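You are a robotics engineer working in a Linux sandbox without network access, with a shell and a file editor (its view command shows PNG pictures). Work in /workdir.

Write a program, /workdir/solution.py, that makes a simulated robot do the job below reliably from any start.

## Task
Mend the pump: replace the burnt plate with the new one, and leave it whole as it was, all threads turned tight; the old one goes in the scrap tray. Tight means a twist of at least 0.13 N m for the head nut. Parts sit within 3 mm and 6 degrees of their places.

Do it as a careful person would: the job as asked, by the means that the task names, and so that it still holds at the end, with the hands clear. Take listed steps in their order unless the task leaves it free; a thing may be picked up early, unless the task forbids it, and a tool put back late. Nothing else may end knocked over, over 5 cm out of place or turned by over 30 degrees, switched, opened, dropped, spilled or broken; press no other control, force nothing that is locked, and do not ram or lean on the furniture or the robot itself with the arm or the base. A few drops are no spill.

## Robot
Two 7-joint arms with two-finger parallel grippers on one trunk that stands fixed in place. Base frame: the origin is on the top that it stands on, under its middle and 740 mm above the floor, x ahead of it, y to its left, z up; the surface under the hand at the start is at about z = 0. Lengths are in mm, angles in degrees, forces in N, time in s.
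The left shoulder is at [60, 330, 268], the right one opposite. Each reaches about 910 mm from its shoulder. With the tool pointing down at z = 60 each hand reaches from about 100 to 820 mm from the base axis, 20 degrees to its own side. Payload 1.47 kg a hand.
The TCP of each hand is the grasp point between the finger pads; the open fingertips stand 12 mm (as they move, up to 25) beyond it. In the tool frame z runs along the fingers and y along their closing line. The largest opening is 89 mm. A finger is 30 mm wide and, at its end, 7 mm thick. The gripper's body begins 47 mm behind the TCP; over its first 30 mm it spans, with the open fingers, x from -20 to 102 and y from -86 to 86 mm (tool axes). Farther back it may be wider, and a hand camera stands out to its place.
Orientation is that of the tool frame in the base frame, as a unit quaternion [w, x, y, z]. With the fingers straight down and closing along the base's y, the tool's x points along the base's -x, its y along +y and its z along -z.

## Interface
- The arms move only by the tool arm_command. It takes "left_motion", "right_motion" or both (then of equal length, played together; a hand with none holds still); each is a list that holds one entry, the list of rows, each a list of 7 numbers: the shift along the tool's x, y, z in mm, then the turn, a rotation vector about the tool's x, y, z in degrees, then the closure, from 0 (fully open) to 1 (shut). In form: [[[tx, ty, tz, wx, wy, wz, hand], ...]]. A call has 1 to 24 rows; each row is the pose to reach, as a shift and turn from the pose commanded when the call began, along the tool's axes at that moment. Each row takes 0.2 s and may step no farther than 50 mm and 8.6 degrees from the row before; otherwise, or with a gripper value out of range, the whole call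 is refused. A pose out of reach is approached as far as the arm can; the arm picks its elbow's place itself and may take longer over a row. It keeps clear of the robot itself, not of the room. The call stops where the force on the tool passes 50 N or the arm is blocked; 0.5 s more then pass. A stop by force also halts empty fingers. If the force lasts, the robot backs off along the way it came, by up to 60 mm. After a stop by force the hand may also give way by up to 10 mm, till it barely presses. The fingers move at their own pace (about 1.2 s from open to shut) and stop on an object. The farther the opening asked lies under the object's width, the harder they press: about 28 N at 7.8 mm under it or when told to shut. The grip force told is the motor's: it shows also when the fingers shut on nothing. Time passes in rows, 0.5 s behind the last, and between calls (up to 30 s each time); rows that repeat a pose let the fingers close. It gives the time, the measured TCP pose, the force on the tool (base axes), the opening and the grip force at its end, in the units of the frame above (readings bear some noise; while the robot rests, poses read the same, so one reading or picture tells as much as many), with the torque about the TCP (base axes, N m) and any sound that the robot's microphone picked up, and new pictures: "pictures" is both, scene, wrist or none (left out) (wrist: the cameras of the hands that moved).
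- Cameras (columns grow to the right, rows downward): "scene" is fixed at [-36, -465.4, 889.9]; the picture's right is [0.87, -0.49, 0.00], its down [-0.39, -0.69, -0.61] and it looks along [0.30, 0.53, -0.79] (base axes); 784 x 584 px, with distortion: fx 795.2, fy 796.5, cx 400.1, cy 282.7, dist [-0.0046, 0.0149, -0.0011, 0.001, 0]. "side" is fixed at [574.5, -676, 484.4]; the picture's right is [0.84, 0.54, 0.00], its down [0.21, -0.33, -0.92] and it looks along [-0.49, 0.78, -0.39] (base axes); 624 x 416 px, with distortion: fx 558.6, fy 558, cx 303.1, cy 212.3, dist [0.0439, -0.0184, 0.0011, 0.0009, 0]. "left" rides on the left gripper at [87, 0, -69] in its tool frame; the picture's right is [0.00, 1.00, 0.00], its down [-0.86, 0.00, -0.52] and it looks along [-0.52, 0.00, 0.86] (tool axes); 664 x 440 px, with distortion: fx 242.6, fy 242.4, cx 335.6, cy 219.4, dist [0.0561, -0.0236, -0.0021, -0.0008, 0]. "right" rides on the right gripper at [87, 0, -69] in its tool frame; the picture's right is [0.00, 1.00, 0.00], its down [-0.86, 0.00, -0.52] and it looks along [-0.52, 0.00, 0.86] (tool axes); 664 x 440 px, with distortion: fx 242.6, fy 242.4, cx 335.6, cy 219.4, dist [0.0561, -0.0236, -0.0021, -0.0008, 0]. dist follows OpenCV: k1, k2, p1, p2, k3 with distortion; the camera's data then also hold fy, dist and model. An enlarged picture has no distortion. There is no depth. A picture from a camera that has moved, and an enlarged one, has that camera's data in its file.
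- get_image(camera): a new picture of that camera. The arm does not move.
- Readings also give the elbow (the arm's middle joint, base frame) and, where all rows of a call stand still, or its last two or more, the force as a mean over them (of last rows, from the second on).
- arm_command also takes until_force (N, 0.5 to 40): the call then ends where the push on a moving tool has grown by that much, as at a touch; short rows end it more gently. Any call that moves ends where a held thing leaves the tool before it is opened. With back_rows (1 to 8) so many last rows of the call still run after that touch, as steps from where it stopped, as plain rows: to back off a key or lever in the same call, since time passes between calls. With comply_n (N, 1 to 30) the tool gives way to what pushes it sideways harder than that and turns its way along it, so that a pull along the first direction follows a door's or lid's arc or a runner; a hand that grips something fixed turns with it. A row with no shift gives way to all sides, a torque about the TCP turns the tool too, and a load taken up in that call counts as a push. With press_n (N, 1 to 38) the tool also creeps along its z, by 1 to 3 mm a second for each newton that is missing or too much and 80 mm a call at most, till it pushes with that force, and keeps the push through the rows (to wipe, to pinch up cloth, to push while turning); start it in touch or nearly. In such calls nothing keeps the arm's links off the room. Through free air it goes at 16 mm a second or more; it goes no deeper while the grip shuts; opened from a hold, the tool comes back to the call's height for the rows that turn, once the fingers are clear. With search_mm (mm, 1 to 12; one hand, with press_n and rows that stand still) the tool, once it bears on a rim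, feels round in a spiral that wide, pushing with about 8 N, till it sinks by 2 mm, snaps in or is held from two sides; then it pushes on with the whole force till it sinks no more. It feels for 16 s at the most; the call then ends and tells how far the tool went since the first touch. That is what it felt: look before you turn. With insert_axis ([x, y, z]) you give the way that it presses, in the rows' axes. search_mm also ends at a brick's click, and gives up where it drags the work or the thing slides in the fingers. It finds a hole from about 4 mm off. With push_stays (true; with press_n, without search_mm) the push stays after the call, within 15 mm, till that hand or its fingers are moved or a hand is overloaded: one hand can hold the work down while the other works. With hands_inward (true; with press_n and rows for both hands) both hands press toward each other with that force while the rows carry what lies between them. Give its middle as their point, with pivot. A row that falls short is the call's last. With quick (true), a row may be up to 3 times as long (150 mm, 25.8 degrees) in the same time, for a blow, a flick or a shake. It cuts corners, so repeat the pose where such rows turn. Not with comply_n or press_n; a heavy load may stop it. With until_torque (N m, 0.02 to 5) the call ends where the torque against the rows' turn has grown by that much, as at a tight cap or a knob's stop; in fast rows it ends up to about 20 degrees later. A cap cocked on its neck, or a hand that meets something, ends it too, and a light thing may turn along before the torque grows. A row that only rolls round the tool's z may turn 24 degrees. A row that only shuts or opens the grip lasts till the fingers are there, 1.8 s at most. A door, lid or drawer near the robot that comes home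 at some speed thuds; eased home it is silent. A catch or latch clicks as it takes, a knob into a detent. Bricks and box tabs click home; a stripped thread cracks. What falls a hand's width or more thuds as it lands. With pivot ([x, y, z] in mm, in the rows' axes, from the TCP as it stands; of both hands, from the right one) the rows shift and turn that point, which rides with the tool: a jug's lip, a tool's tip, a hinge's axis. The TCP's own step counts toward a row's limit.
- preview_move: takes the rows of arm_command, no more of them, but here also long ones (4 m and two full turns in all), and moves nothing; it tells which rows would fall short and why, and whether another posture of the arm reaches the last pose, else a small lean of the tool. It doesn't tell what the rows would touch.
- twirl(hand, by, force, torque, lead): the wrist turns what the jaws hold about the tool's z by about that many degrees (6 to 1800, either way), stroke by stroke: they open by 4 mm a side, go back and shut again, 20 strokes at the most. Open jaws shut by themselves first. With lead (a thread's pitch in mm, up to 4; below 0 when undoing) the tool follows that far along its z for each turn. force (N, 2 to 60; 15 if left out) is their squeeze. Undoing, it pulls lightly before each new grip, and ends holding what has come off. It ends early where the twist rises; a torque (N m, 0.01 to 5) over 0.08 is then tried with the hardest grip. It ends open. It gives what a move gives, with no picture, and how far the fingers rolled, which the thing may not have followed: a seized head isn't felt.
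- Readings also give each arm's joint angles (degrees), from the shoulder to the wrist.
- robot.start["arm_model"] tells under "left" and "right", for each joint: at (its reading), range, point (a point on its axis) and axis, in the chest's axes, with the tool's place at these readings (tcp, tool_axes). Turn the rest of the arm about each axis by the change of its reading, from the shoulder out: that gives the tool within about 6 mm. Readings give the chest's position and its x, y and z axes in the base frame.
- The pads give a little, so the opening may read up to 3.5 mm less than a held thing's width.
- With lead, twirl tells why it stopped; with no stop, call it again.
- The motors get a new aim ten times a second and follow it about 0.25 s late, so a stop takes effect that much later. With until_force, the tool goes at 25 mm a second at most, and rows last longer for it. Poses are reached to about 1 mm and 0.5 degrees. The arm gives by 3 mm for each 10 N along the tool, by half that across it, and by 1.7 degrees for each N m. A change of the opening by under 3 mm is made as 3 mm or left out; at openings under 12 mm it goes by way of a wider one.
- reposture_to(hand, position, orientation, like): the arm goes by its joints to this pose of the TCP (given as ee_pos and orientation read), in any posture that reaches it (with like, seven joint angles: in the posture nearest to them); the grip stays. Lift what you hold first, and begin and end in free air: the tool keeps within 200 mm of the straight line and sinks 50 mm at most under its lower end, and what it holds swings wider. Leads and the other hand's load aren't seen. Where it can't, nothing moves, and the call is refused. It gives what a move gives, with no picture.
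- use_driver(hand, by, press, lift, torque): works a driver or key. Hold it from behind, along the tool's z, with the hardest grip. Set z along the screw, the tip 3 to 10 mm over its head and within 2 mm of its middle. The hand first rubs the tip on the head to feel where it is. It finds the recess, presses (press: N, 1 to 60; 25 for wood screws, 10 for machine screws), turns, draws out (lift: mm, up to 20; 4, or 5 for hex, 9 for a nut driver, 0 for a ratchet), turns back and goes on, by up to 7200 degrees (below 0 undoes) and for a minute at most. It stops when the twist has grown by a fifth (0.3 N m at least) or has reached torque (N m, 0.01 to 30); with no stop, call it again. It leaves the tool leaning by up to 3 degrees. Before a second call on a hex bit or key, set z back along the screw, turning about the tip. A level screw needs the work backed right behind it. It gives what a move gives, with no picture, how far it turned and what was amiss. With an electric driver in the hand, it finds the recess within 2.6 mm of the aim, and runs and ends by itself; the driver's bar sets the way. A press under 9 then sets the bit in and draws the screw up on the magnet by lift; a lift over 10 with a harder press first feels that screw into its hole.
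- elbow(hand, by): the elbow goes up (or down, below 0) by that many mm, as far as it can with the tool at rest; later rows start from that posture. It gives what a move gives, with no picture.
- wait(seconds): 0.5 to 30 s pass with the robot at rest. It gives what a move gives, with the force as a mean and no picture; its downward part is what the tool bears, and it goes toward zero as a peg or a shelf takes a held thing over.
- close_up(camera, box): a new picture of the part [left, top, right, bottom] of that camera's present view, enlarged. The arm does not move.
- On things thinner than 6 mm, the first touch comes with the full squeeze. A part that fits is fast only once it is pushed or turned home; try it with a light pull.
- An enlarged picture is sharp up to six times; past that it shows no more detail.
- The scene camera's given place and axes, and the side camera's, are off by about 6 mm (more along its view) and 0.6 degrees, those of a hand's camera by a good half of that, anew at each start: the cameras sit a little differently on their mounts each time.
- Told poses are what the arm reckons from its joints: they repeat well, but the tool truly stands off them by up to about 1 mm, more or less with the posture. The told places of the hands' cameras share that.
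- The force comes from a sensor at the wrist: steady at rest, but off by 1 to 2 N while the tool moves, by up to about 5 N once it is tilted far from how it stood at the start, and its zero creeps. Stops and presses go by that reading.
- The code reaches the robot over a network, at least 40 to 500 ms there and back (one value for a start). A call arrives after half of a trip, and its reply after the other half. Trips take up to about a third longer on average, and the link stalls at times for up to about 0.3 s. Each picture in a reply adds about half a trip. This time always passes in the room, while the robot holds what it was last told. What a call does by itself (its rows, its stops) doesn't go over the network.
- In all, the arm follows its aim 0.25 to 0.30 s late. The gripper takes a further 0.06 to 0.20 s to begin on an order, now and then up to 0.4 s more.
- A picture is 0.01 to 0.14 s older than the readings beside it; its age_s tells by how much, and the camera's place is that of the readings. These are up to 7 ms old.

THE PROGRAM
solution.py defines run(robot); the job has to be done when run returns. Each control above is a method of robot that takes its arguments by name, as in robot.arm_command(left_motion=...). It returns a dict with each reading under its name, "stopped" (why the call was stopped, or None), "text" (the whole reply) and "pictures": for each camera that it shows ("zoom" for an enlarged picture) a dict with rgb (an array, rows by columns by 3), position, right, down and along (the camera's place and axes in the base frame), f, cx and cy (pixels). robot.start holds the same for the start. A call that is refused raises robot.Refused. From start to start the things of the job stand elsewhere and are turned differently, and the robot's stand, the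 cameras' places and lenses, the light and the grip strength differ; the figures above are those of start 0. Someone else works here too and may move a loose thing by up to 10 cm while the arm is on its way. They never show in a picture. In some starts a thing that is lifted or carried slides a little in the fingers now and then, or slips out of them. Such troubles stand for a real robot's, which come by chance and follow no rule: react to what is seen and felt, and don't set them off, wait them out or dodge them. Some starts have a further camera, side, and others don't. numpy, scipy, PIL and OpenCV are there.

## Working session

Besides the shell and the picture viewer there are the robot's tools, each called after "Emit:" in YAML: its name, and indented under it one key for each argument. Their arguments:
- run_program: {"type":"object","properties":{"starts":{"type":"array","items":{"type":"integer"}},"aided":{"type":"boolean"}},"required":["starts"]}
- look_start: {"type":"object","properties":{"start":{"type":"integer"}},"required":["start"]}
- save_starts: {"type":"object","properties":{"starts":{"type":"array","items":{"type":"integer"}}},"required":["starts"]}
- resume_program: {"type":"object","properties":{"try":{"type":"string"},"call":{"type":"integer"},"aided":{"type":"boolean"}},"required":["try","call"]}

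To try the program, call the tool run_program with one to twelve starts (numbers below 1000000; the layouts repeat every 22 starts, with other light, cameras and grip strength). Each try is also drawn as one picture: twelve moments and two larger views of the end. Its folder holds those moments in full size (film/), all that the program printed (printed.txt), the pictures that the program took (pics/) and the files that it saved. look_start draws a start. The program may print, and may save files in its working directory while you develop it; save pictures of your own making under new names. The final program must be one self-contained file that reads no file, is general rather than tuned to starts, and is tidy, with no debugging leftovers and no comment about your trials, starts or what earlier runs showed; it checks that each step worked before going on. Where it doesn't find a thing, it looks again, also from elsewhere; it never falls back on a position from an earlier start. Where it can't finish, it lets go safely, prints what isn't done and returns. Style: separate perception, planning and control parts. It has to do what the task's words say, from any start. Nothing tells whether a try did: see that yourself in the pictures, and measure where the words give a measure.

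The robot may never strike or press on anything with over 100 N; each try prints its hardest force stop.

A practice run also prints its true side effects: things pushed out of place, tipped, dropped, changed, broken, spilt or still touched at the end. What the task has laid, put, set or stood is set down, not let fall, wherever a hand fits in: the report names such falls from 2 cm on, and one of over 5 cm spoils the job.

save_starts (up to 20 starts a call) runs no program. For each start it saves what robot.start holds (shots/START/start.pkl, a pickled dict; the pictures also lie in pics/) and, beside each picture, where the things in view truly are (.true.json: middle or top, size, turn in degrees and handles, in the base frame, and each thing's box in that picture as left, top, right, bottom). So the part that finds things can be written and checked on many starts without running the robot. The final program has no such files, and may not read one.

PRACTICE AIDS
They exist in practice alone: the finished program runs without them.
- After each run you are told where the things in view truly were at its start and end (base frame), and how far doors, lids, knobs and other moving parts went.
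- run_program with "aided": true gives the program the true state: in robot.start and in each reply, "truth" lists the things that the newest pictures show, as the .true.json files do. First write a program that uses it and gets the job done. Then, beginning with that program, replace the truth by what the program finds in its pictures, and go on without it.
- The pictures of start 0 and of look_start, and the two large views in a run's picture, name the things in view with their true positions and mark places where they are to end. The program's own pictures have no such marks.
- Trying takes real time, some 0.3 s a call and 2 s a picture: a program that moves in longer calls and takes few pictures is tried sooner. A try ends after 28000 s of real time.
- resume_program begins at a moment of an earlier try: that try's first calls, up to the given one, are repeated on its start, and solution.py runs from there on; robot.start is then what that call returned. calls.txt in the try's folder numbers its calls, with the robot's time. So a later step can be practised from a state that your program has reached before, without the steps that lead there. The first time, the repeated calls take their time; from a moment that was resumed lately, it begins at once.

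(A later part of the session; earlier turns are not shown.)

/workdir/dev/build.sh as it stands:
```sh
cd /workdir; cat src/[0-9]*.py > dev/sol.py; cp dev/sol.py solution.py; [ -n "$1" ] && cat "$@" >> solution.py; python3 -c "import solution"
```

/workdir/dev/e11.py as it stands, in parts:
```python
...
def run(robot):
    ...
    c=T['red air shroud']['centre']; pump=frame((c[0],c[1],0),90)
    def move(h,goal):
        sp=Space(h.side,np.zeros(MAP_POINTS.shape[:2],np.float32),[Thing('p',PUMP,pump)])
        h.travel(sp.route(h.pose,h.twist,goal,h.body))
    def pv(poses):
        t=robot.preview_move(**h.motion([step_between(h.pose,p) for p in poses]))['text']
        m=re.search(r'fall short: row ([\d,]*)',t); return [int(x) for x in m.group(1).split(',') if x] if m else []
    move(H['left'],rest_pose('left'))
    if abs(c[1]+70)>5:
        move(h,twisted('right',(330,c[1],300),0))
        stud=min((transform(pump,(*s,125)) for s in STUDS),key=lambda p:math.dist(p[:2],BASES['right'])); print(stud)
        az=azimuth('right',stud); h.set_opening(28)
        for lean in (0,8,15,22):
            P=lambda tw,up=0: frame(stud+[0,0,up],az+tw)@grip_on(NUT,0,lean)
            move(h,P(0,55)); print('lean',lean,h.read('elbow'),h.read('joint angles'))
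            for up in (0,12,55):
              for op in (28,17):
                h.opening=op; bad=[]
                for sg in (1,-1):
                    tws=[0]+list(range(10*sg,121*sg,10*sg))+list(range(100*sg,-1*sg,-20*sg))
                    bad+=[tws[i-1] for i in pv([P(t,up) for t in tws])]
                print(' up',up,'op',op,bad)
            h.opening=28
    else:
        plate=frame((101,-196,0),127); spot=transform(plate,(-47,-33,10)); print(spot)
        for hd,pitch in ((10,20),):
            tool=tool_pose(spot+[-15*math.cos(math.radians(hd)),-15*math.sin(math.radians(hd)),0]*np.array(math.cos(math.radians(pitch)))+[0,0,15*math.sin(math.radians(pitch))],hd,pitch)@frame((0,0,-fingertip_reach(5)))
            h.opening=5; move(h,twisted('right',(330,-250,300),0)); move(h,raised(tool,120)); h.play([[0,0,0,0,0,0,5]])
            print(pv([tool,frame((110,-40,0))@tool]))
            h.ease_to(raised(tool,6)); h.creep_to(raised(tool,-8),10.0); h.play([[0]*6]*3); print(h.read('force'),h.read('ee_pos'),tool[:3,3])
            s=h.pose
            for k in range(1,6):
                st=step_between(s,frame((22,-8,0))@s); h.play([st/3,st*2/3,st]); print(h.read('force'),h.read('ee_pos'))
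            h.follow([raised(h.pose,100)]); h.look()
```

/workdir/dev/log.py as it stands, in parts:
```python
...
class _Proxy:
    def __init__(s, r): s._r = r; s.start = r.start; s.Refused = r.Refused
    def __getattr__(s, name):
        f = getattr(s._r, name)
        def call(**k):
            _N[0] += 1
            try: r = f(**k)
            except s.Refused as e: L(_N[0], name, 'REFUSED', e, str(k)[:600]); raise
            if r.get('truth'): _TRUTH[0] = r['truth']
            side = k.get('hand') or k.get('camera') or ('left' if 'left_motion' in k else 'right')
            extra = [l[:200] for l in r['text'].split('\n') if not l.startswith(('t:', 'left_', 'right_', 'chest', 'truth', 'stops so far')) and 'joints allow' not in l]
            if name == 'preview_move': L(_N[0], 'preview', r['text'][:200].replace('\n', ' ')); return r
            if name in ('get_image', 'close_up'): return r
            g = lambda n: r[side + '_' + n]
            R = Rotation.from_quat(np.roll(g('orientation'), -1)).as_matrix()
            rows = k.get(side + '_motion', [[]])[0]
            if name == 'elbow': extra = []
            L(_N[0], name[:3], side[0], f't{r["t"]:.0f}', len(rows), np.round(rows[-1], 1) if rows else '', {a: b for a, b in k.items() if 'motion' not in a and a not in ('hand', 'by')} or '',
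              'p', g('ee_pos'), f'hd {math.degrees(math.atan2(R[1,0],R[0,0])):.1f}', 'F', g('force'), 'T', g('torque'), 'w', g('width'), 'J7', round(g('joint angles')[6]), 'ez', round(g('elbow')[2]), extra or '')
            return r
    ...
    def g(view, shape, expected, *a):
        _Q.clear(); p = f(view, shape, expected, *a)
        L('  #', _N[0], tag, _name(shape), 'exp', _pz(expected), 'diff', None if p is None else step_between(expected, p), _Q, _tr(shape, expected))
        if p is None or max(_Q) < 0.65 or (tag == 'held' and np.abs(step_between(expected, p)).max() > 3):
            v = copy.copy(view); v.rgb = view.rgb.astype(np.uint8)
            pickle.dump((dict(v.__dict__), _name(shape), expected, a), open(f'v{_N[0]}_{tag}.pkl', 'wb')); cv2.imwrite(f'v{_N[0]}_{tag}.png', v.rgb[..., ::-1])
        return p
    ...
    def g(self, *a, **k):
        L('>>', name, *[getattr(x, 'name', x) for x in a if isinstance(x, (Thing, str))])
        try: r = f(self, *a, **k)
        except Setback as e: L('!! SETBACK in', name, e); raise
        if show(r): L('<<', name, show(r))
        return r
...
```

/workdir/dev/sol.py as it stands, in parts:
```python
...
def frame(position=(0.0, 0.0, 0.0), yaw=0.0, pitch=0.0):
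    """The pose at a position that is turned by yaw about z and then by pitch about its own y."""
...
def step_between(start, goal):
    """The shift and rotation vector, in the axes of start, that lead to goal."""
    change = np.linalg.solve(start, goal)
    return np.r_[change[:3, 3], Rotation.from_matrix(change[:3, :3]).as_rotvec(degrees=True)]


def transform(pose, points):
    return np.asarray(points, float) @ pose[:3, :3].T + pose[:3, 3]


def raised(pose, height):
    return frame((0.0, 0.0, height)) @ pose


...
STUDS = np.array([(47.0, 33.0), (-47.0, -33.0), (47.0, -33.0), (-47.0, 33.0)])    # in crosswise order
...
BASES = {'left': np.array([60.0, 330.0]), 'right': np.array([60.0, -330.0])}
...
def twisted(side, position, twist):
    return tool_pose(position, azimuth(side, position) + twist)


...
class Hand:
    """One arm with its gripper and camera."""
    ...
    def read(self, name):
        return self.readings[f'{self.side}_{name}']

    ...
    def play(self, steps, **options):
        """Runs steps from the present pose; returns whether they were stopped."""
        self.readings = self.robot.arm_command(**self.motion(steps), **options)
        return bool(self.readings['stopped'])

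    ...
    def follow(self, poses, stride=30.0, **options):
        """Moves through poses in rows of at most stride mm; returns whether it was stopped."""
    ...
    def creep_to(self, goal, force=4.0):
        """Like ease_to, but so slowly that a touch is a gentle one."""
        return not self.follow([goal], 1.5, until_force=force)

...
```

Emit:
run_program:
  starts: [6,21,1]
  aided: true

```text
start 6: the program ran to its end; ended at 50 s after 25 calls; force stops 0; side effects: none; picture: runs/016_start6/film.png
truly, at the start (base frame, mm): new plate middle [101.0, -196.0, 5.0], turned 127.0 degrees; finned cylinder head middle [200.0, -70.0, 106.0], turned -90.0 degrees; red air shroud middle [200.0, -70.0, 133.0], turned -90.0 degrees; head nut middle [167.0, -23.0, 133.0], turned -90.0 degrees; head nut middle [233.0, -23.0, 133.0], turned -90.0 degrees; head nut middle [167.0, -117.0, 133.0], turned -90.0 degrees; head nut middle [233.0, -117.0, 133.0], turned -90.0 degrees; burnt plate middle [200.0, -70.0, 85.0], turned -90.0 degrees; scrap top [83.0, 155.0, 4.0], turned -101.0 degrees; pump leaflet middle [573.0, -24.0, 133.0], turned -91.0 degrees
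truly, at the end (base frame, mm): new plate middle [101.0, -196.0, 5.0], turned 127.0 degrees; finned cylinder head middle [200.0, -70.0, 106.0], turned -90.0 degrees; red air shroud middle [200.0, -70.0, 133.0], turned -90.0 degrees; head nut middle [167.0, -23.0, 133.0], turned -90.0 degrees; head nut middle [233.0, -23.0, 133.0], turned -90.0 degrees; head nut middle [167.0, -117.0, 133.0], turned -90.0 degrees; head nut middle [233.0, -117.0, 133.0], turned -90.0 degrees; burnt plate middle [200.0, -70.0, 85.0], turned -90.0 degrees; scrap top [83.0, 155.0, 4.0], turned -101.0 degrees; pump leaflet middle [573.0, -24.0, 133.0], turned -91.0 degrees
[ 155.64 -213.68   10.  ]
[]
[0.6, 0.0, -0.1] [150.8, -214.3, 38.7] [ 150.15 -214.64   38.53]
[0.9, -0.3, 0.1] [172.6, -222.6, 38.6]
[0.7, -0.4, 0.2] [194.8, -230.0, 38.3]
[0.6, 0.1, 0.0] [216.8, -238.2, 38.3]
[0.2, -0.2, -0.1] [238.9, -245.8, 38.3]
[0.5, 0.2, -0.1] [260.8, -254.5, 38.4]

start 21: the program ran to its end; ended at 80 s after 69 calls; force stops 0; side effects: none; picture: runs/016_start21/film.png
truly, at the start (base frame, mm): new plate middle [79.0, -189.0, 5.0], turned 48.0 degrees; finned cylinder head middle [200.0, -220.0, 106.0], turned -90.0 degrees; red air shroud middle [200.0, -220.0, 133.0], turned -90.0 degrees; head nut middle [167.0, -173.0, 133.0], turned -90.0 degrees; head nut middle [233.0, -173.0, 133.0], turned -90.0 degrees; head nut middle [167.0, -267.0, 133.0], turned -90.0 degrees; head nut middle [233.0, -267.0, 133.0], turned -90.0 degrees; burnt plate middle [200.0, -220.0, 85.0], turned -90.0 degrees; scrap top [251.0, 125.0, 4.0], turned -70.0 degrees; pump leaflet middle [528.0, -222.0, 133.0], turned -81.0 degrees
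truly, at the end (base frame, mm): new plate middle [79.0, -189.0, 5.0], turned 48.0 degrees; finned cylinder head middle [200.0, -220.0, 106.0], turned -90.0 degrees; red air shroud middle [200.0, -220.0, 133.0], turned -90.0 degrees; head nut middle [167.0, -173.0, 133.0], turned -90.0 degrees; head nut middle [233.0, -173.0, 133.0], turned -90.0 degrees; head nut middle [167.0, -267.0, 133.0], turned -90.0 degrees; head nut middle [233.0, -267.0, 133.0], turned -90.0 degrees; burnt plate middle [200.0, -220.0, 85.0], turned -90.0 degrees; scrap top [251.0, 125.0, 4.0], turned -70.0 degrees; pump leaflet middle [528.0, -222.0, 133.0], turned -81.0 degrees
[ 167. -267.  125.]
lean 0 [-204.0, -441.0, 348.9] [23.5, -84.4, 3.8, 169.2, 4.0, 95.1, -6.4]
 up 0 op 28 [70, -10]
 up 0 op 17 [70, -10]
 up 12 op 28 [70, -10]
 up 12 op 17 [70, -10]
 up 55 op 28 [80, -80]
 up 55 op 17 [80, -80]
lean 8 [-185.2, -429.2, 405.7] [23.1, -72.5, 5.2, 165.2, 4.0, 95.0, -5.8]
 up 0 op 28 [80, -80]
 up 0 op 17 [80, -80]
 up 12 op 28 [110, -90]
 up 12 op 17 [110, -90]
 up 55 op 28 [90, -90]
 up 55 op 17 [90, -90]
lean 15 [-157.9, -416.0, 452.1] [22.7, -62.1, 5.8, 161.6, 3.7, 95.5, -6.1]
 up 0 op 28 [100, -90]
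 up 0 op 17 [100, -90]
 up 12 op 28 [110, -90]
 up 12 op 17 [110, -90]
 up 55 op 28 [90, -90]
 up 55 op 17 [90, -90]
lean 22 [-131.1, -402.0, 483.9] [22.2, -53.5, 6.6, 158.4, 3.3, 96.7, -5.7]
 up 0 op 28 [100, -90]
 up 0 op 17 [100, -90]
 up 12 op 28 [110, -90]
 up 12 op 17 [110, -90]
 up 55 op 28 [100, -100]
 up 55 op 17 [100, -100]

start 1: the program ran to its end; ended at 45 s after 69 calls; force stops 0; side effects: none; picture: runs/016_start1/film.png
truly, at the start (base frame, mm): new plate middle [104.0, -653.0, 5.0], turned -36.0 degrees; finned cylinder head middle [200.0, -470.0, 106.0], turned -90.0 degrees; red air shroud middle [200.0, -470.0, 133.0], turned -90.0 degrees; head nut middle [167.0, -423.0, 133.0], turned -90.0 degrees; head nut middle [233.0, -423.0, 133.0], turned -90.0 degrees; head nut middle [167.0, -517.0, 133.0], turned -90.0 degrees; head nut middle [233.0, -517.0, 133.0], turned -90.0 degrees; burnt plate middle [200.0, -470.0, 85.0], turned -90.0 degrees; scrap top [170.0, -162.0, 4.0], turned -80.0 degrees; red-handled valve middle [265.0, 39.0, 38.0], turned -90.0 degrees; push-in gauge middle [217.0, 39.0, 32.0], turned -90.0 degrees; push-in coupler middle [272.0, 93.0, 40.0], turned -90.0 degrees; white flow valve middle [211.0, 93.0, 35.0], turned -90.0 degrees; bronze silencer middle [162.0, 39.0, 36.0], turned -90.0 degrees; push-in coupler middle [272.0, 147.0, 40.0], turned -90.0 degrees; black end cap middle [162.0, 93.0, 23.0], turned -90.0 degrees
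truly, at the end (base frame, mm): new plate middle [104.0, -653.0, 5.0], turned -36.0 degrees; finned cylinder head middle [200.0, -470.0, 106.0], turned -90.0 degrees; red air shroud middle [200.0, -470.0, 133.0], turned -90.0 degrees; head nut middle [167.0, -423.0, 133.0], turned -90.0 degrees; head nut middle [233.0, -423.0, 133.0], turned -90.0 degrees; head nut middle [167.0, -517.0, 133.0], turned -90.0 degrees; head nut middle [233.0, -517.0, 133.0], turned -90.0 degrees; burnt plate middle [200.0, -470.0, 85.0], turned -90.0 degrees; scrap top [170.0, -162.0, 4.0], turned -80.0 degrees; scrap tray middle [170.0, -162.0, 11.0], turned -80.0 degrees; pump leaflet middle [533.0, -414.0, 133.0], turned -89.0 degrees
[ 167. -423.  125.]
lean 0 [-140.0, -139.0, 377.0] [-43.4, -78.6, 1.2, 168.3, 1.6, 90.3, -2.2]
 up 0 op 28 []
 up 0 op 17 []
 up 12 op 28 []
 up 12 op 17 []
 up 55 op 28 []
 up 55 op 17 []
lean 8 [-115.9, -155.9, 434.1] [-44.3, -66.4, 2.5, 163.7, 1.7, 90.7, -2.2]
 up 0 op 28 []
 up 0 op 17 []
 up 12 op 28 []
 up 12 op 17 []
 up 55 op 28 []
 up 55 op 17 []
lean 15 [-94.0, -177.0, 472.2] [-44.2, -57.0, 2.3, 159.8, 1.6, 92.0, -2.6]
 up 0 op 28 []
 up 0 op 17 []
 up 12 op 28 []
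 up 12 op 17 []
 up 55 op 28 []
 up 55 op 17 []
lean 22 [-69.0, -199.9, 503.1] [-44.4, -48.0, 2.9, 156.1, 1.4, 94.1, -1.8]
 up 0 op 28 []
 up 0 op 17 []
 up 12 op 28 []
 up 12 op 17 []
 up 55 op 28 []
 up 55 op 17 []
```

```bash
cd /workdir; python3 - <<'E'
s=open('dev/log.py').read()
s=s.replace("""'J7', round(g('joint angles')[6]), 'ez'""","""'J', str([round(a) for a in g('joint angles')]).replace(' ',''), 'ez'""")
s=s.replace("def __init__(s, r): s._r = r; s.start = r.start; s.Refused = r.Refused","""def __init__(s, r):
        s._r = r; s.start = dict(r.start); s.Refused = r.Refused
        if not all(k in (r.start.get('pictures') or {}) for k in BASES):
            s.start['pictures'] = {k: r.get_image(camera=k)['pictures'][k] for k in BASES}""")
open('dev/log.py','w').write(s)
s=open('dev/v.py').read()
s=s.replace("""l=re.sub(r' J7 -?\\d+','',l)""","""l=re.sub(r' J7 -?\\d+','',l)
    if '-J' not in sys.argv: l=re.sub(r' J \\[[^\\]]*\\]','',l)""")
open('dev/v.py','w').write(s)
E
cat > dev/e12.py <<'E'

def run(robot):
    global _LOG
    _LOG=open('log.txt','w'); robot=_Proxy(robot)
    h=Hand(robot,'right'); h.opening=28
    def show(t): print(t,h.read('ee_pos'),round(h.twist),h.read('elbow'),h.read('joint angles'))
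    show('start')
    h.readings=robot.elbow(hand='right',by=300); show('up'); print(h.readings['text'][:300])
    h.follow([twisted('right',(200,-450,230),0)]); show('out'); h.readings=robot.elbow(hand='right',by=300); show('up')
    h.follow([twisted('right',(260,-450,260),0)]); show('out'); h.readings=robot.elbow(hand='right',by=300); show('up')
    h.follow([twisted('right',(360,-450,330),0)]); show('out'); h.readings=robot.elbow(hand='right',by=300); show('up')
    h.follow([twisted('right',(167,-423,210),0)]); show('in'); h.readings=robot.elbow(hand='right',by=300); show('up')
E
sh dev/build.sh dev/log.py dev/e12.py; grep -n "^6[45][089] " runs/015_start1/calls.txt | cut -c1-150
```

```text
640:640 1210.6 s arm_command
648:648 1235.6 s arm_command
649:649 1238.0 s arm_command
650:650 1239.0 s elbow
658:658 1247.2 s arm_command
659:659 1248.3 s arm_command
```

Emit:
resume_program:
  try: "015_start1"
  call: 649

```text
start 1: the program ran to its end; ended at 1250 s after 11 calls; force stops 0; side effects: none; picture: runs/017_start1/film.png
truly, at the start (base frame, mm): new plate middle [104.0, -653.0, 5.0], turned -36.0 degrees; finned cylinder head middle [200.0, -470.0, 106.0], turned -90.0 degrees; red air shroud middle [200.0, -470.0, 133.0], turned -90.0 degrees; head nut middle [167.0, -423.0, 133.0], turned -90.0 degrees; head nut middle [233.0, -423.0, 133.0], turned -90.0 degrees; head nut middle [167.0, -517.0, 133.0], turned -90.0 degrees; head nut middle [233.0, -517.0, 133.0], turned -90.0 degrees; burnt plate middle [200.0, -470.0, 85.0], turned -90.0 degrees; scrap top [170.0, -162.0, 4.0], turned -80.0 degrees; red-handled valve middle [265.0, 39.0, 38.0], turned -90.0 degrees; push-in gauge middle [217.0, 39.0, 32.0], turned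 -90.0 degrees; push-in coupler middle [272.0, 93.0, 40.0], turned -90.0 degrees; white flow valve middle [211.0, 93.0, 35.0], turned -90.0 degrees; bronze silencer middle [162.0, 39.0, 36.0], turned -90.0 degrees; push-in coupler middle [272.0, 147.0, 40.0], turned -90.0 degrees; black end cap middle [162.0, 93.0, 23.0], turned -90.0 degrees
truly, at the end (base frame, mm): new plate middle [201.0, -470.0, 85.0], turned -90.0 degrees; finned cylinder head middle [200.0, -469.0, 106.0], turned -90.0 degrees; red air shroud middle [200.0, -470.0, 133.0], turned -90.0 degrees; head nut middle [167.0, -423.0, 133.0], turned 79.0 degrees; head nut middle [233.0, -423.0, 133.0], turned 122.0 degrees; head nut middle [167.0, -517.0, 133.0], turned -89.0 degrees; head nut middle [233.0, -517.0, 133.0], turned -86.0 degrees; burnt plate middle [172.0, -153.0, 9.0], turned 12.0 degrees; scrap top [170.0, -162.0, 4.0], turned -80.0 degrees; scrap tray middle [170.0, -162.0, 11.0], turned -80.0 degrees; pump leaflet middle [533.0, -414.0, 133.0], turned -89.0 degrees
start [167.0, -422.7, 209.3] 0 [16.1, -45.0, 342.0] [-77.3, -85.0, 22.1, 166.8, 22.2, 97.5, -31.5]
up [167.1, -422.9, 209.4] 0 [16.1, -45.0, 342.0] [-77.4, -84.9, 22.2, 166.7, 22.2, 97.5, -31.5]
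t: 1239.3
left_ee_pos: [-130.3, 658.8, 420.3]
left_orientation: [0.0, 0.499, 0.867, -0.001]
left_force: [-0.2, 0.5, 1.2]
left_torque: [-0.07, -0.03, 0.01]
left_width: 88.7
left_gripper_force: 0.0
left_joint angles: [-80.2, -19.8, -30.6, 101.7, -10.1, 95.4, 10.0]
left_elbow: [24.1, 279.0, 559.0]
righ
out [200.1, -450.3, 230.1] 0 [39.9, -64.1, 398.9] [-80.8, -72.8, 26.2, 159.7, 24.9, 91.2, -31.5]
up [200.1, -450.3, 230.0] 0 [-58.9, -114.1, 434.1] [-58.5, -66.0, 12.5, 161.1, 11.5, 84.4, -14.0]
out [260.9, -449.9, 260.0] 0 [-45.0, -155.0, 484.1] [-54.7, -53.0, 17.2, 150.6, 13.5, 81.6, -15.2]
up [260.6, -449.9, 260.0] 0 [-64.0, -173.9, 489.0] [-48.2, -51.9, 12.6, 151.0, 9.8, 80.5, -10.9]
out [359.5, -450.2, 330.4] 0 [-8.1, -238.0, 543.0] [-45.7, -32.1, 17.7, 127.9, 9.4, 83.3, -9.8]
up [359.3, -450.2, 330.0] 0 [-28.1, -275.1, 547.1] [-29.2, -30.5, 5.4, 128.2, 2.9, 82.3, -2.9]
in [167.0, -423.8, 209.4] 0 [-160.0, -162.1, 377.0] [-37.7, -78.8, -2.3, 168.5, -2.2, 90.0, 2.6]
up [167.3, -423.8, 209.6] 0 [-160.1, -161.9, 378.0] [-37.7, -78.5, -2.2, 168.4, -2.2, 90.0, 2.6]
```

```bash
cd /workdir; python3 - <<'E'
s=open('dev/e11.py').read()
s=s.replace("h.creep_to(raised(tool,-8),10.0); h.play([[0]*6]*3);","h.creep_to(raised(tool,-8)); print(h.read('ee_pos')); h.play([step_between(h.pose,raised(h.pose,-4.5))]*3);")
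s=s.replace("""            s=h.pose
            for k in range(1,6):
                st=step_between(s,frame((22,-8,0))@s); h.play([st/3,st*2/3,st]); print(h.read('force'),h.read('ee_pos'))""",
"""            s=h.pose
            for k in range(1,6):
                st=step_between(s,frame((22,-8,0))@s); h.play([st/3,st*2/3,st],until_force=15); print(h.read('force'),h.read('ee_pos'),h.readings['stopped'])""")
s=s.replace("if abs(c[1]+70)>5:","if False:")
s=s.replace("plate=frame((101,-196,0),127); spot=transform(plate,(-47,-33,10)); print(spot)","n=T['new plate']; plate=frame((*n['centre'][:2],0),n['yaw']); spot=max((transform(plate,(*s,10)) for s in STUDS),key=lambda p:p[0]); print(spot)")
s=s.replace("((10,20),)","((10,20) if spot[0]<200 else (-20,0),)")
open('dev/e11.py','w').write(s)
E
sh dev/build.sh dev/log.py dev/e11.py
```

```text
(no output)
```

Emit:
run_program:
  starts: [6,0,17]
  aided: true

```text
start 6: the program ran to its end; ended at 51 s after 25 calls; force stops 0; side effects: none; picture: runs/018_start6/film.png
truly, at the start (base frame, mm): new plate middle [101.0, -196.0, 5.0], turned 127.0 degrees; finned cylinder head middle [200.0, -70.0, 106.0], turned -90.0 degrees; red air shroud middle [200.0, -70.0, 133.0], turned -90.0 degrees; head nut middle [167.0, -23.0, 133.0], turned -90.0 degrees; head nut middle [233.0, -23.0, 133.0], turned -90.0 degrees; head nut middle [167.0, -117.0, 133.0], turned -90.0 degrees; head nut middle [233.0, -117.0, 133.0], turned -90.0 degrees; burnt plate middle [200.0, -70.0, 85.0], turned -90.0 degrees; scrap top [83.0, 155.0, 4.0], turned -101.0 degrees; pump leaflet middle [573.0, -24.0, 133.0], turned -91.0 degrees
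truly, at the end (base frame, mm): new plate middle [209.0, -240.0, 5.0], turned 131.0 degrees; finned cylinder head middle [200.0, -70.0, 106.0], turned -90.0 degrees; red air shroud middle [200.0, -70.0, 133.0], turned -90.0 degrees; head nut middle [167.0, -23.0, 133.0], turned -90.0 degrees; head nut middle [233.0, -23.0, 133.0], turned -90.0 degrees; head nut middle [167.0, -117.0, 133.0], turned -90.0 degrees; head nut middle [233.0, -117.0, 133.0], turned -90.0 degrees; burnt plate middle [200.0, -70.0, 85.0], turned -90.0 degrees; scrap top [83.0, 155.0, 4.0], turned -101.0 degrees; pump leaflet middle [573.0, -24.0, 133.0], turned -91.0 degrees
[ 155.64 -213.68   10.  ]
[]
[150.2, -214.8, 38.5]
[1.2, -4.3, 9.0] [151.2, -214.6, 35.9] [ 150.15 -214.64   38.53]
[-2.8, 2.0, 8.0] [171.9, -221.8, 35.8] None
[-7.8, 2.7, 10.8] [192.1, -230.6, 36.1] None
[-2.8, 0.4, 8.1] [216.1, -238.1, 36.1] None
[-5.4, 1.3, 13.0] [237.4, -245.8, 36.3] None
[-1.0, 1.0, 10.4] [261.6, -253.9, 36.3] None

start 0: the program ran to its end; ended at 54 s after 25 calls; force stops 0; side effects: none; picture: runs/018_start0/film.png
truly, at the start (base frame, mm): new plate middle [184.0, -221.0, 5.0], turned -135.0 degrees; finned cylinder head middle [200.0, -70.0, 106.0], turned -90.0 degrees; red air shroud middle [200.0, -70.0, 133.0], turned -90.0 degrees; head nut middle [167.0, -23.0, 133.0], turned -90.0 degrees; head nut middle [233.0, -23.0, 133.0], turned -90.0 degrees; head nut middle [167.0, -117.0, 133.0], turned -90.0 degrees; head nut middle [233.0, -117.0, 133.0], turned -90.0 degrees; burnt plate middle [200.0, -70.0, 85.0], turned -90.0 degrees; scrap top [213.0, 283.0, 4.0], turned -104.0 degrees; pump leaflet middle [468.0, 98.0, 133.0], turned -78.0 degrees
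truly, at the end (base frame, mm): new plate middle [236.0, -232.0, 5.0], turned -144.0 degrees; finned cylinder head middle [200.0, -70.0, 106.0], turned -90.0 degrees; red air shroud middle [200.0, -70.0, 133.0], turned -90.0 degrees; head nut middle [167.0, -23.0, 133.0], turned -90.0 degrees; head nut middle [233.0, -23.0, 133.0], turned -90.0 degrees; head nut middle [167.0, -117.0, 133.0], turned -90.0 degrees; head nut middle [233.0, -117.0, 133.0], turned -90.0 degrees; burnt plate middle [200.0, -70.0, 85.0], turned -90.0 degrees; scrap top [213.0, 283.0, 4.0], turned -104.0 degrees; pump leaflet middle [468.0, 98.0, 133.0], turned -78.0 degrees
[ 240.57 -211.1    10.  ]
[]
[226.8, -205.4, 35.0]
[-1.3, -5.3, 13.8] [227.3, -205.4, 34.4] [ 226.47 -205.97   34.9 ]
[-0.7, -1.3, 2.7] [249.8, -212.4, 34.7] stopped in row 3 (right hand): the held thing left the tool; the commanded pose is now the measured one
[-1.8, 0.4, 3.6] [271.9, -219.9, 34.9] None
[-0.5, -0.9, 3.8] [294.3, -228.3, 34.8] None
[-1.9, 0.1, 3.4] [316.0, -236.4, 34.7] None
[-0.1, -0.1, -0.2] [338.4, -244.0, 34.0] None

start 17: the program ran to its end; ended at 51 s after 25 calls; force stops 0; side effects: none; picture: runs/018_start17/film.png
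truly, at the start (base frame, mm): new plate middle [270.0, -287.0, 5.0], turned -31.0 degrees; finned cylinder head middle [200.0, -70.0, 106.0], turned -90.0 degrees; red air shroud middle [200.0, -70.0, 133.0], turned -90.0 degrees; head nut middle [167.0, -23.0, 133.0], turned -90.0 degrees; head nut middle [233.0, -23.0, 133.0], turned -90.0 degrees; head nut middle [167.0, -117.0, 133.0], turned -90.0 degrees; head nut middle [233.0, -117.0, 133.0], turned -90.0 degrees; burnt plate middle [200.0, -70.0, 85.0], turned -90.0 degrees; scrap top [230.0, 232.0, 4.0], turned -71.0 degrees; pump leaflet middle [504.0, -22.0, 133.0], turned -94.0 degrees; scrap tray middle [230.0, 232.0, 11.0], turned -71.0 degrees
truly, at the end (base frame, mm): new plate middle [363.0, -313.0, 5.0], turned -33.0 degrees; finned cylinder head middle [200.0, -70.0, 106.0], turned -90.0 degrees; red air shroud middle [200.0, -70.0, 133.0], turned -90.0 degrees; head nut middle [167.0, -23.0, 133.0], turned -90.0 degrees; head nut middle [233.0, -23.0, 133.0], turned -90.0 degrees; head nut middle [167.0, -117.0, 133.0], turned -90.0 degrees; head nut middle [233.0, -117.0, 133.0], turned -90.0 degrees; burnt plate middle [200.0, -70.0, 85.0], turned -90.0 degrees; scrap top [230.0, 232.0, 4.0], turned -71.0 degrees; pump leaflet middle [504.0, -22.0, 133.0], turned -94.0 degrees
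[ 327.28 -282.92   10.  ]
[]
[313.5, -278.1, 35.2]
[-2.7, 0.2, 11.2] [314.1, -278.2, 34.7] [ 313.19 -277.79   34.9 ]
[-0.1, 0.7, 1.2] [336.9, -285.5, 35.4] stopped in row 3 (right hand): the held thing left the tool; the commanded pose is now the measured one
[-2.1, 1.2, 4.0] [358.1, -293.2, 35.3] None
[-1.5, 0.9, 4.1] [380.5, -302.1, 35.0] None
[-1.9, 1.0, 3.5] [402.7, -309.6, 35.3] None
[-1.1, 1.3, 4.2] [424.8, -317.8, 35.3] None
```

```bash
cd /workdir; cat dev/t12.py; for s in 0 2 3 4 9 12 15 18; do echo == $s; python3 dev/t12.py 015_start$s 1 | cut -c1-330; done; n=$(grep -n ">> tighten first" runs/015_start2/log.txt | head -1 | cut -d: -f1); c=$(sed -n "$((n+1))p" runs/015_start2/log.txt | cut -d' ' -f1); python3 dev/v.py 015_start2 $((c-4)) $((c+14)) 170
```

```text
import re,sys,glob
for f in sorted(glob.glob(f'/workdir/runs/{sys.argv[1]}_start*/log.txt')):
    t=open(f).read(); parts=t.split('>> tighten')[1:int(sys.argv[2])+1]
    for p in parts:
        rows=[(float(m[2]),float(m[3]),float(m[1])) for m in re.finditer(r' 3 \[ *-?0\. +-?0\. +-?0\. +-?0\. +-?0\. +[123]\.5? +0\.9\].*?hd (\S+) .*?T \[.*?, .*?, (.*?)\] w (\S+)',p)]
        m=re.search(r"until_torque.*?hd (\S+) .*?T \[.*?, .*?, (.*?)\] w (\S+).*?(row \d+|$)",p,re.M)
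        print(f.split('/')[-2][4:], m and m.groups(), ' '.join(f'{a*100:.0f}' for a,b,c in rows), '| w', rows and (rows[0][1],rows[-1][1]))
== 0
== 2
== 3
== 4
== 9
== 12
== 15
== 18
634 arm r t1561 2 [-1. -0.2 0.1 -0.2 0 0.1 0.9] p [217.2,-467.6,155.4] hd 78.8 F [-0.6,1.0,0.8] Tz 0.01 w 16.8 ez 474 
635 arm r t1567 24 [0 0 0.5 0 0 120 0.9] {ut: 0.1} p [216.8,-467.2,154.9] hd -41.1 F [0.1,1.2,0.7] Tz 0.09 w 16.8 ez 473 ['STOP 24: torque']
636 arm r t1568 1 [0 0 0 0 0 0 0.7] p [216.4,-467.2,154.9] hd -40.9 F [0.1,1.1,0.7] Tz 0.01 w 28.4 ez 473 
637 arm r t1570 2 [0.1 -0.1 -45. 0 0 0 0.7] p [216.3,-466.7,200.3] hd -40.9 F [-0.1,1.0,0.4] Tz 0.0 w 28.4 ez 465 
>> tighten first nut
638 arm r t1573 7 [-60.7 -71.4 -10 0 -0.2 -25.5 0.7] p [217.3,-373.4,210.0] hd -15.2 F [0.0,1.0,0.7] Tz 0.01 w 28.4 ez 399 
640 arm r t1576 4 [0 0 0 0 0 -89.8 0.7] p [217.4,-373.7,210.0] hd 74.6 F [0.0,1.0,0.7] Tz 0.01 w 28.4 ez 407 
641 arm r t1578 1 [0.4 -0.5 29.8 0 -0.3 0 0.7] p [216.4,-372.3,179.4] hd 74.5 F [-0.1,1.3,0.4] Tz 0.0 w 28.4 ez 402 
642 arm r t1580 3 [-0.3 0.9 24.2 -0.2 0.4 -0.2 0.7] {uf: 8.0} p [217.3,-373.7,155.4] hd 74.6 F [-0.3,1.0,0.6] Tz 0.01 w 28.4 ez 399 
643 arm r t1581 2 [0 0 0 0 0 0 0.7] p [217.4,-373.7,155.7] hd 74.6 F [-0.2,1.2,0.7] Tz 0.01 w 28.4 ez 399 
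644 arm r t1583 2 [0.6 -0.5 0.5 0.3 0 -0.2 0.9] p [217.2,-372.9,155.8] hd 75.1 F [1.0,1.5,1.0] Tz 0.05 w 16.8 ez 400 
645 arm r t1584 24 [0 0 0.5 0 0 120 0.9] {ut: 0.1} p [217.2,-372.9,155.8] hd 74.7 F [0.0,1.0,1.2] Tz -0.1 w 16.8 ez 400 ['STOP 2: torque']
646 arm r t1586 3 [0 0 0 0 0 1.5 0.9] p [217.2,-372.9,155.8] hd 73.5 F [0.0,1.6,0.9] Tz 0.13 w 16.8 ez 400 
647 arm r t1588 3 [0 0 0 0 0 1.5 0.9] p [217.2,-372.9,155.8] hd 72.3 F [-0.2,1.1,0.9] Tz 0.16 w 17.2 ez 401 
648 arm r t1590 3 [0 0 0 0 0 1.5 0.9] p [217.3,-372.9,155.8] hd 70.6 F [-0.2,0.9,0.7] Tz 0.23 w 17.2 ez 401 
649 arm r t1592 3 [0 0 0 0 0 1.5 0.9] p [217.3,-372.8,155.8] hd 69.3 F [-0.2,1.0,0.7] Tz 0.28 w 17.2 ez 401 
650 arm r t1593 3 [0 0 0 0 0 1.5 0.9] p [217.3,-372.8,155.8] hd 67.7 F [0.1,1.4,0.7] Tz 0.28 w 17.2 ez 401 
651 arm r t1595 3 [0 0 0 0 0 1.5 0.9] p [217.3,-372.8,155.8] hd 66.3 F [0.1,1.4,0.6] Tz 0.26 w 17.2 ez 401 
652 arm r t1597 3 [0 0 0 0 0 1.5 0.9] p [217.4,-372.7,155.8] hd 65.0 F [0.3,1.3,1.0] Tz 0.23 w 17.6 ez 401 
```

```bash
cd /workdir; sed -i 's/+\[123\]\\.5? +0\\.9\\\]/+1\\.5 +0\\.9\\]/' dev/t12.py; python3 - <<'E'
import re,glob
for f in sorted(glob.glob('/workdir/runs/015_start*/log.txt')):
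    t=open(f).read(); parts=t.split('>> tighten')[1:3]
    for p in parts:
        rows=[(float(m[2]),float(m[3])) for m in re.finditer(r' 1\.5 +0\.9\].*?hd (\S+) .*?T \[.*?, .*?, (.*?)\] w (\S+)',p)]
        if rows: print(f.split('/')[-2][4:], ' '.join(f'{a*100:.0f}' for a,b in rows), '| w', rows[0][1],rows[-1][1])
    print('   snug stops', [(m[1],m[2]) for m in re.finditer(r"until_torque.*?T \[.*?, .*?, (.*?)\] w (\S+).*?torque grew",t.split('>> tighten')[0])])
E
```

```text
start0 22 23 22 26 30 27 27 25 25 23 26 26 25 20 24 | w 17.1 19.2
start0 24 25 22 18 17 20 19 16 15 15 8 11 3 1 2 | w 19.2 19.2
   snug stops [('-0.06', '16.8'), ('-0.11', '16.8'), ('-0.1', '17.1'), ('-0.11', '16.8')]
   snug stops [('-0.12', '16.7'), ('-0.18', '16.7'), ('-0.02', '16.7'), ('-0.14', '16.7')]
   snug stops []
start12 19 20 18 20 24 26 19 21 21 21 18 27 23 18 23 | w 17.2 19.1
start12 20 17 15 21 15 10 10 12 5 13 4 2 5 -2 4 | w 19.1 19.1
   snug stops [('-0.1', '16.8'), ('-0.15', '16.8'), ('-0.12', '16.8'), ('-0.14', '16.8')]
start15 7 16 23 18 28 29 22 21 21 19 23 17 18 23 19 | w 17.0 19.2
start15 23 18 19 17 15 18 13 12 11 7 9 9 6 -1 -1 | w 19.2 19.2
   snug stops [('0.0', '16.6'), ('-0.12', '16.6'), ('0.03', '17.0'), ('-0.16', '16.6')]
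start18 19 12 20 27 30 31 29 34 27 25 28 33 27 28 23 | w 17.1 18.6
start18 26 23 23 17 21 24 20 16 15 16 14 9 9 10 10 | w 18.6 19.8
   snug stops [('-0.12', '16.7'), ('-0.13', '16.7'), ('-0.01', '16.7'), ('-0.07', '16.7')]
start2 13 16 23 28 28 26 23 27 24 21 27 26 21 21 19 | w 16.8 18.8
start2 22 22 22 18 14 19 16 13 15 10 10 10 6 8 1 | w 19.2 19.6
   snug stops [('-0.1', '16.8'), ('-0.13', '16.8'), ('-0.06', '16.8'), ('0.09', '16.8')]
   snug stops []
start3 21 26 25 22 28 24 24 22 23 22 22 21 24 16 18 | w 17.2 19.2
start3 20 15 21 18 16 17 14 7 10 10 8 2 5 0 2 | w 19.2 19.2
   snug stops [('-0.04', '16.8'), ('-0.14', '17.2'), ('-0.16', '16.8'), ('-0.17', '17.2')]
start4 11 25 24 26 30 32 23 25 25 24 23 22 15 16 22 | w 16.8 19.1
start4 24 21 23 15 10 18 12 13 13 9 4 9 2 2 -2 | w 19.1 19.1
   snug stops [('-0.07', '16.8'), ('-0.1', '16.8'), ('-0.03', '16.8'), ('-0.13', '16.8')]
   snug stops []
start9 25 21 20 22 14 15 16 15 18 12 15 13 13 10 10 | w 18.9 19.5
start9 8 5 -2 -1 1 -2 -2 -3 -12 -11 -10 -8 -16 -15 -11 | w 19.5 17.2
   snug stops [('-0.02', '16.8'), ('-0.11', '16.8'), ('-0.12', '16.8'), ('-0.16', '17.2')]
```

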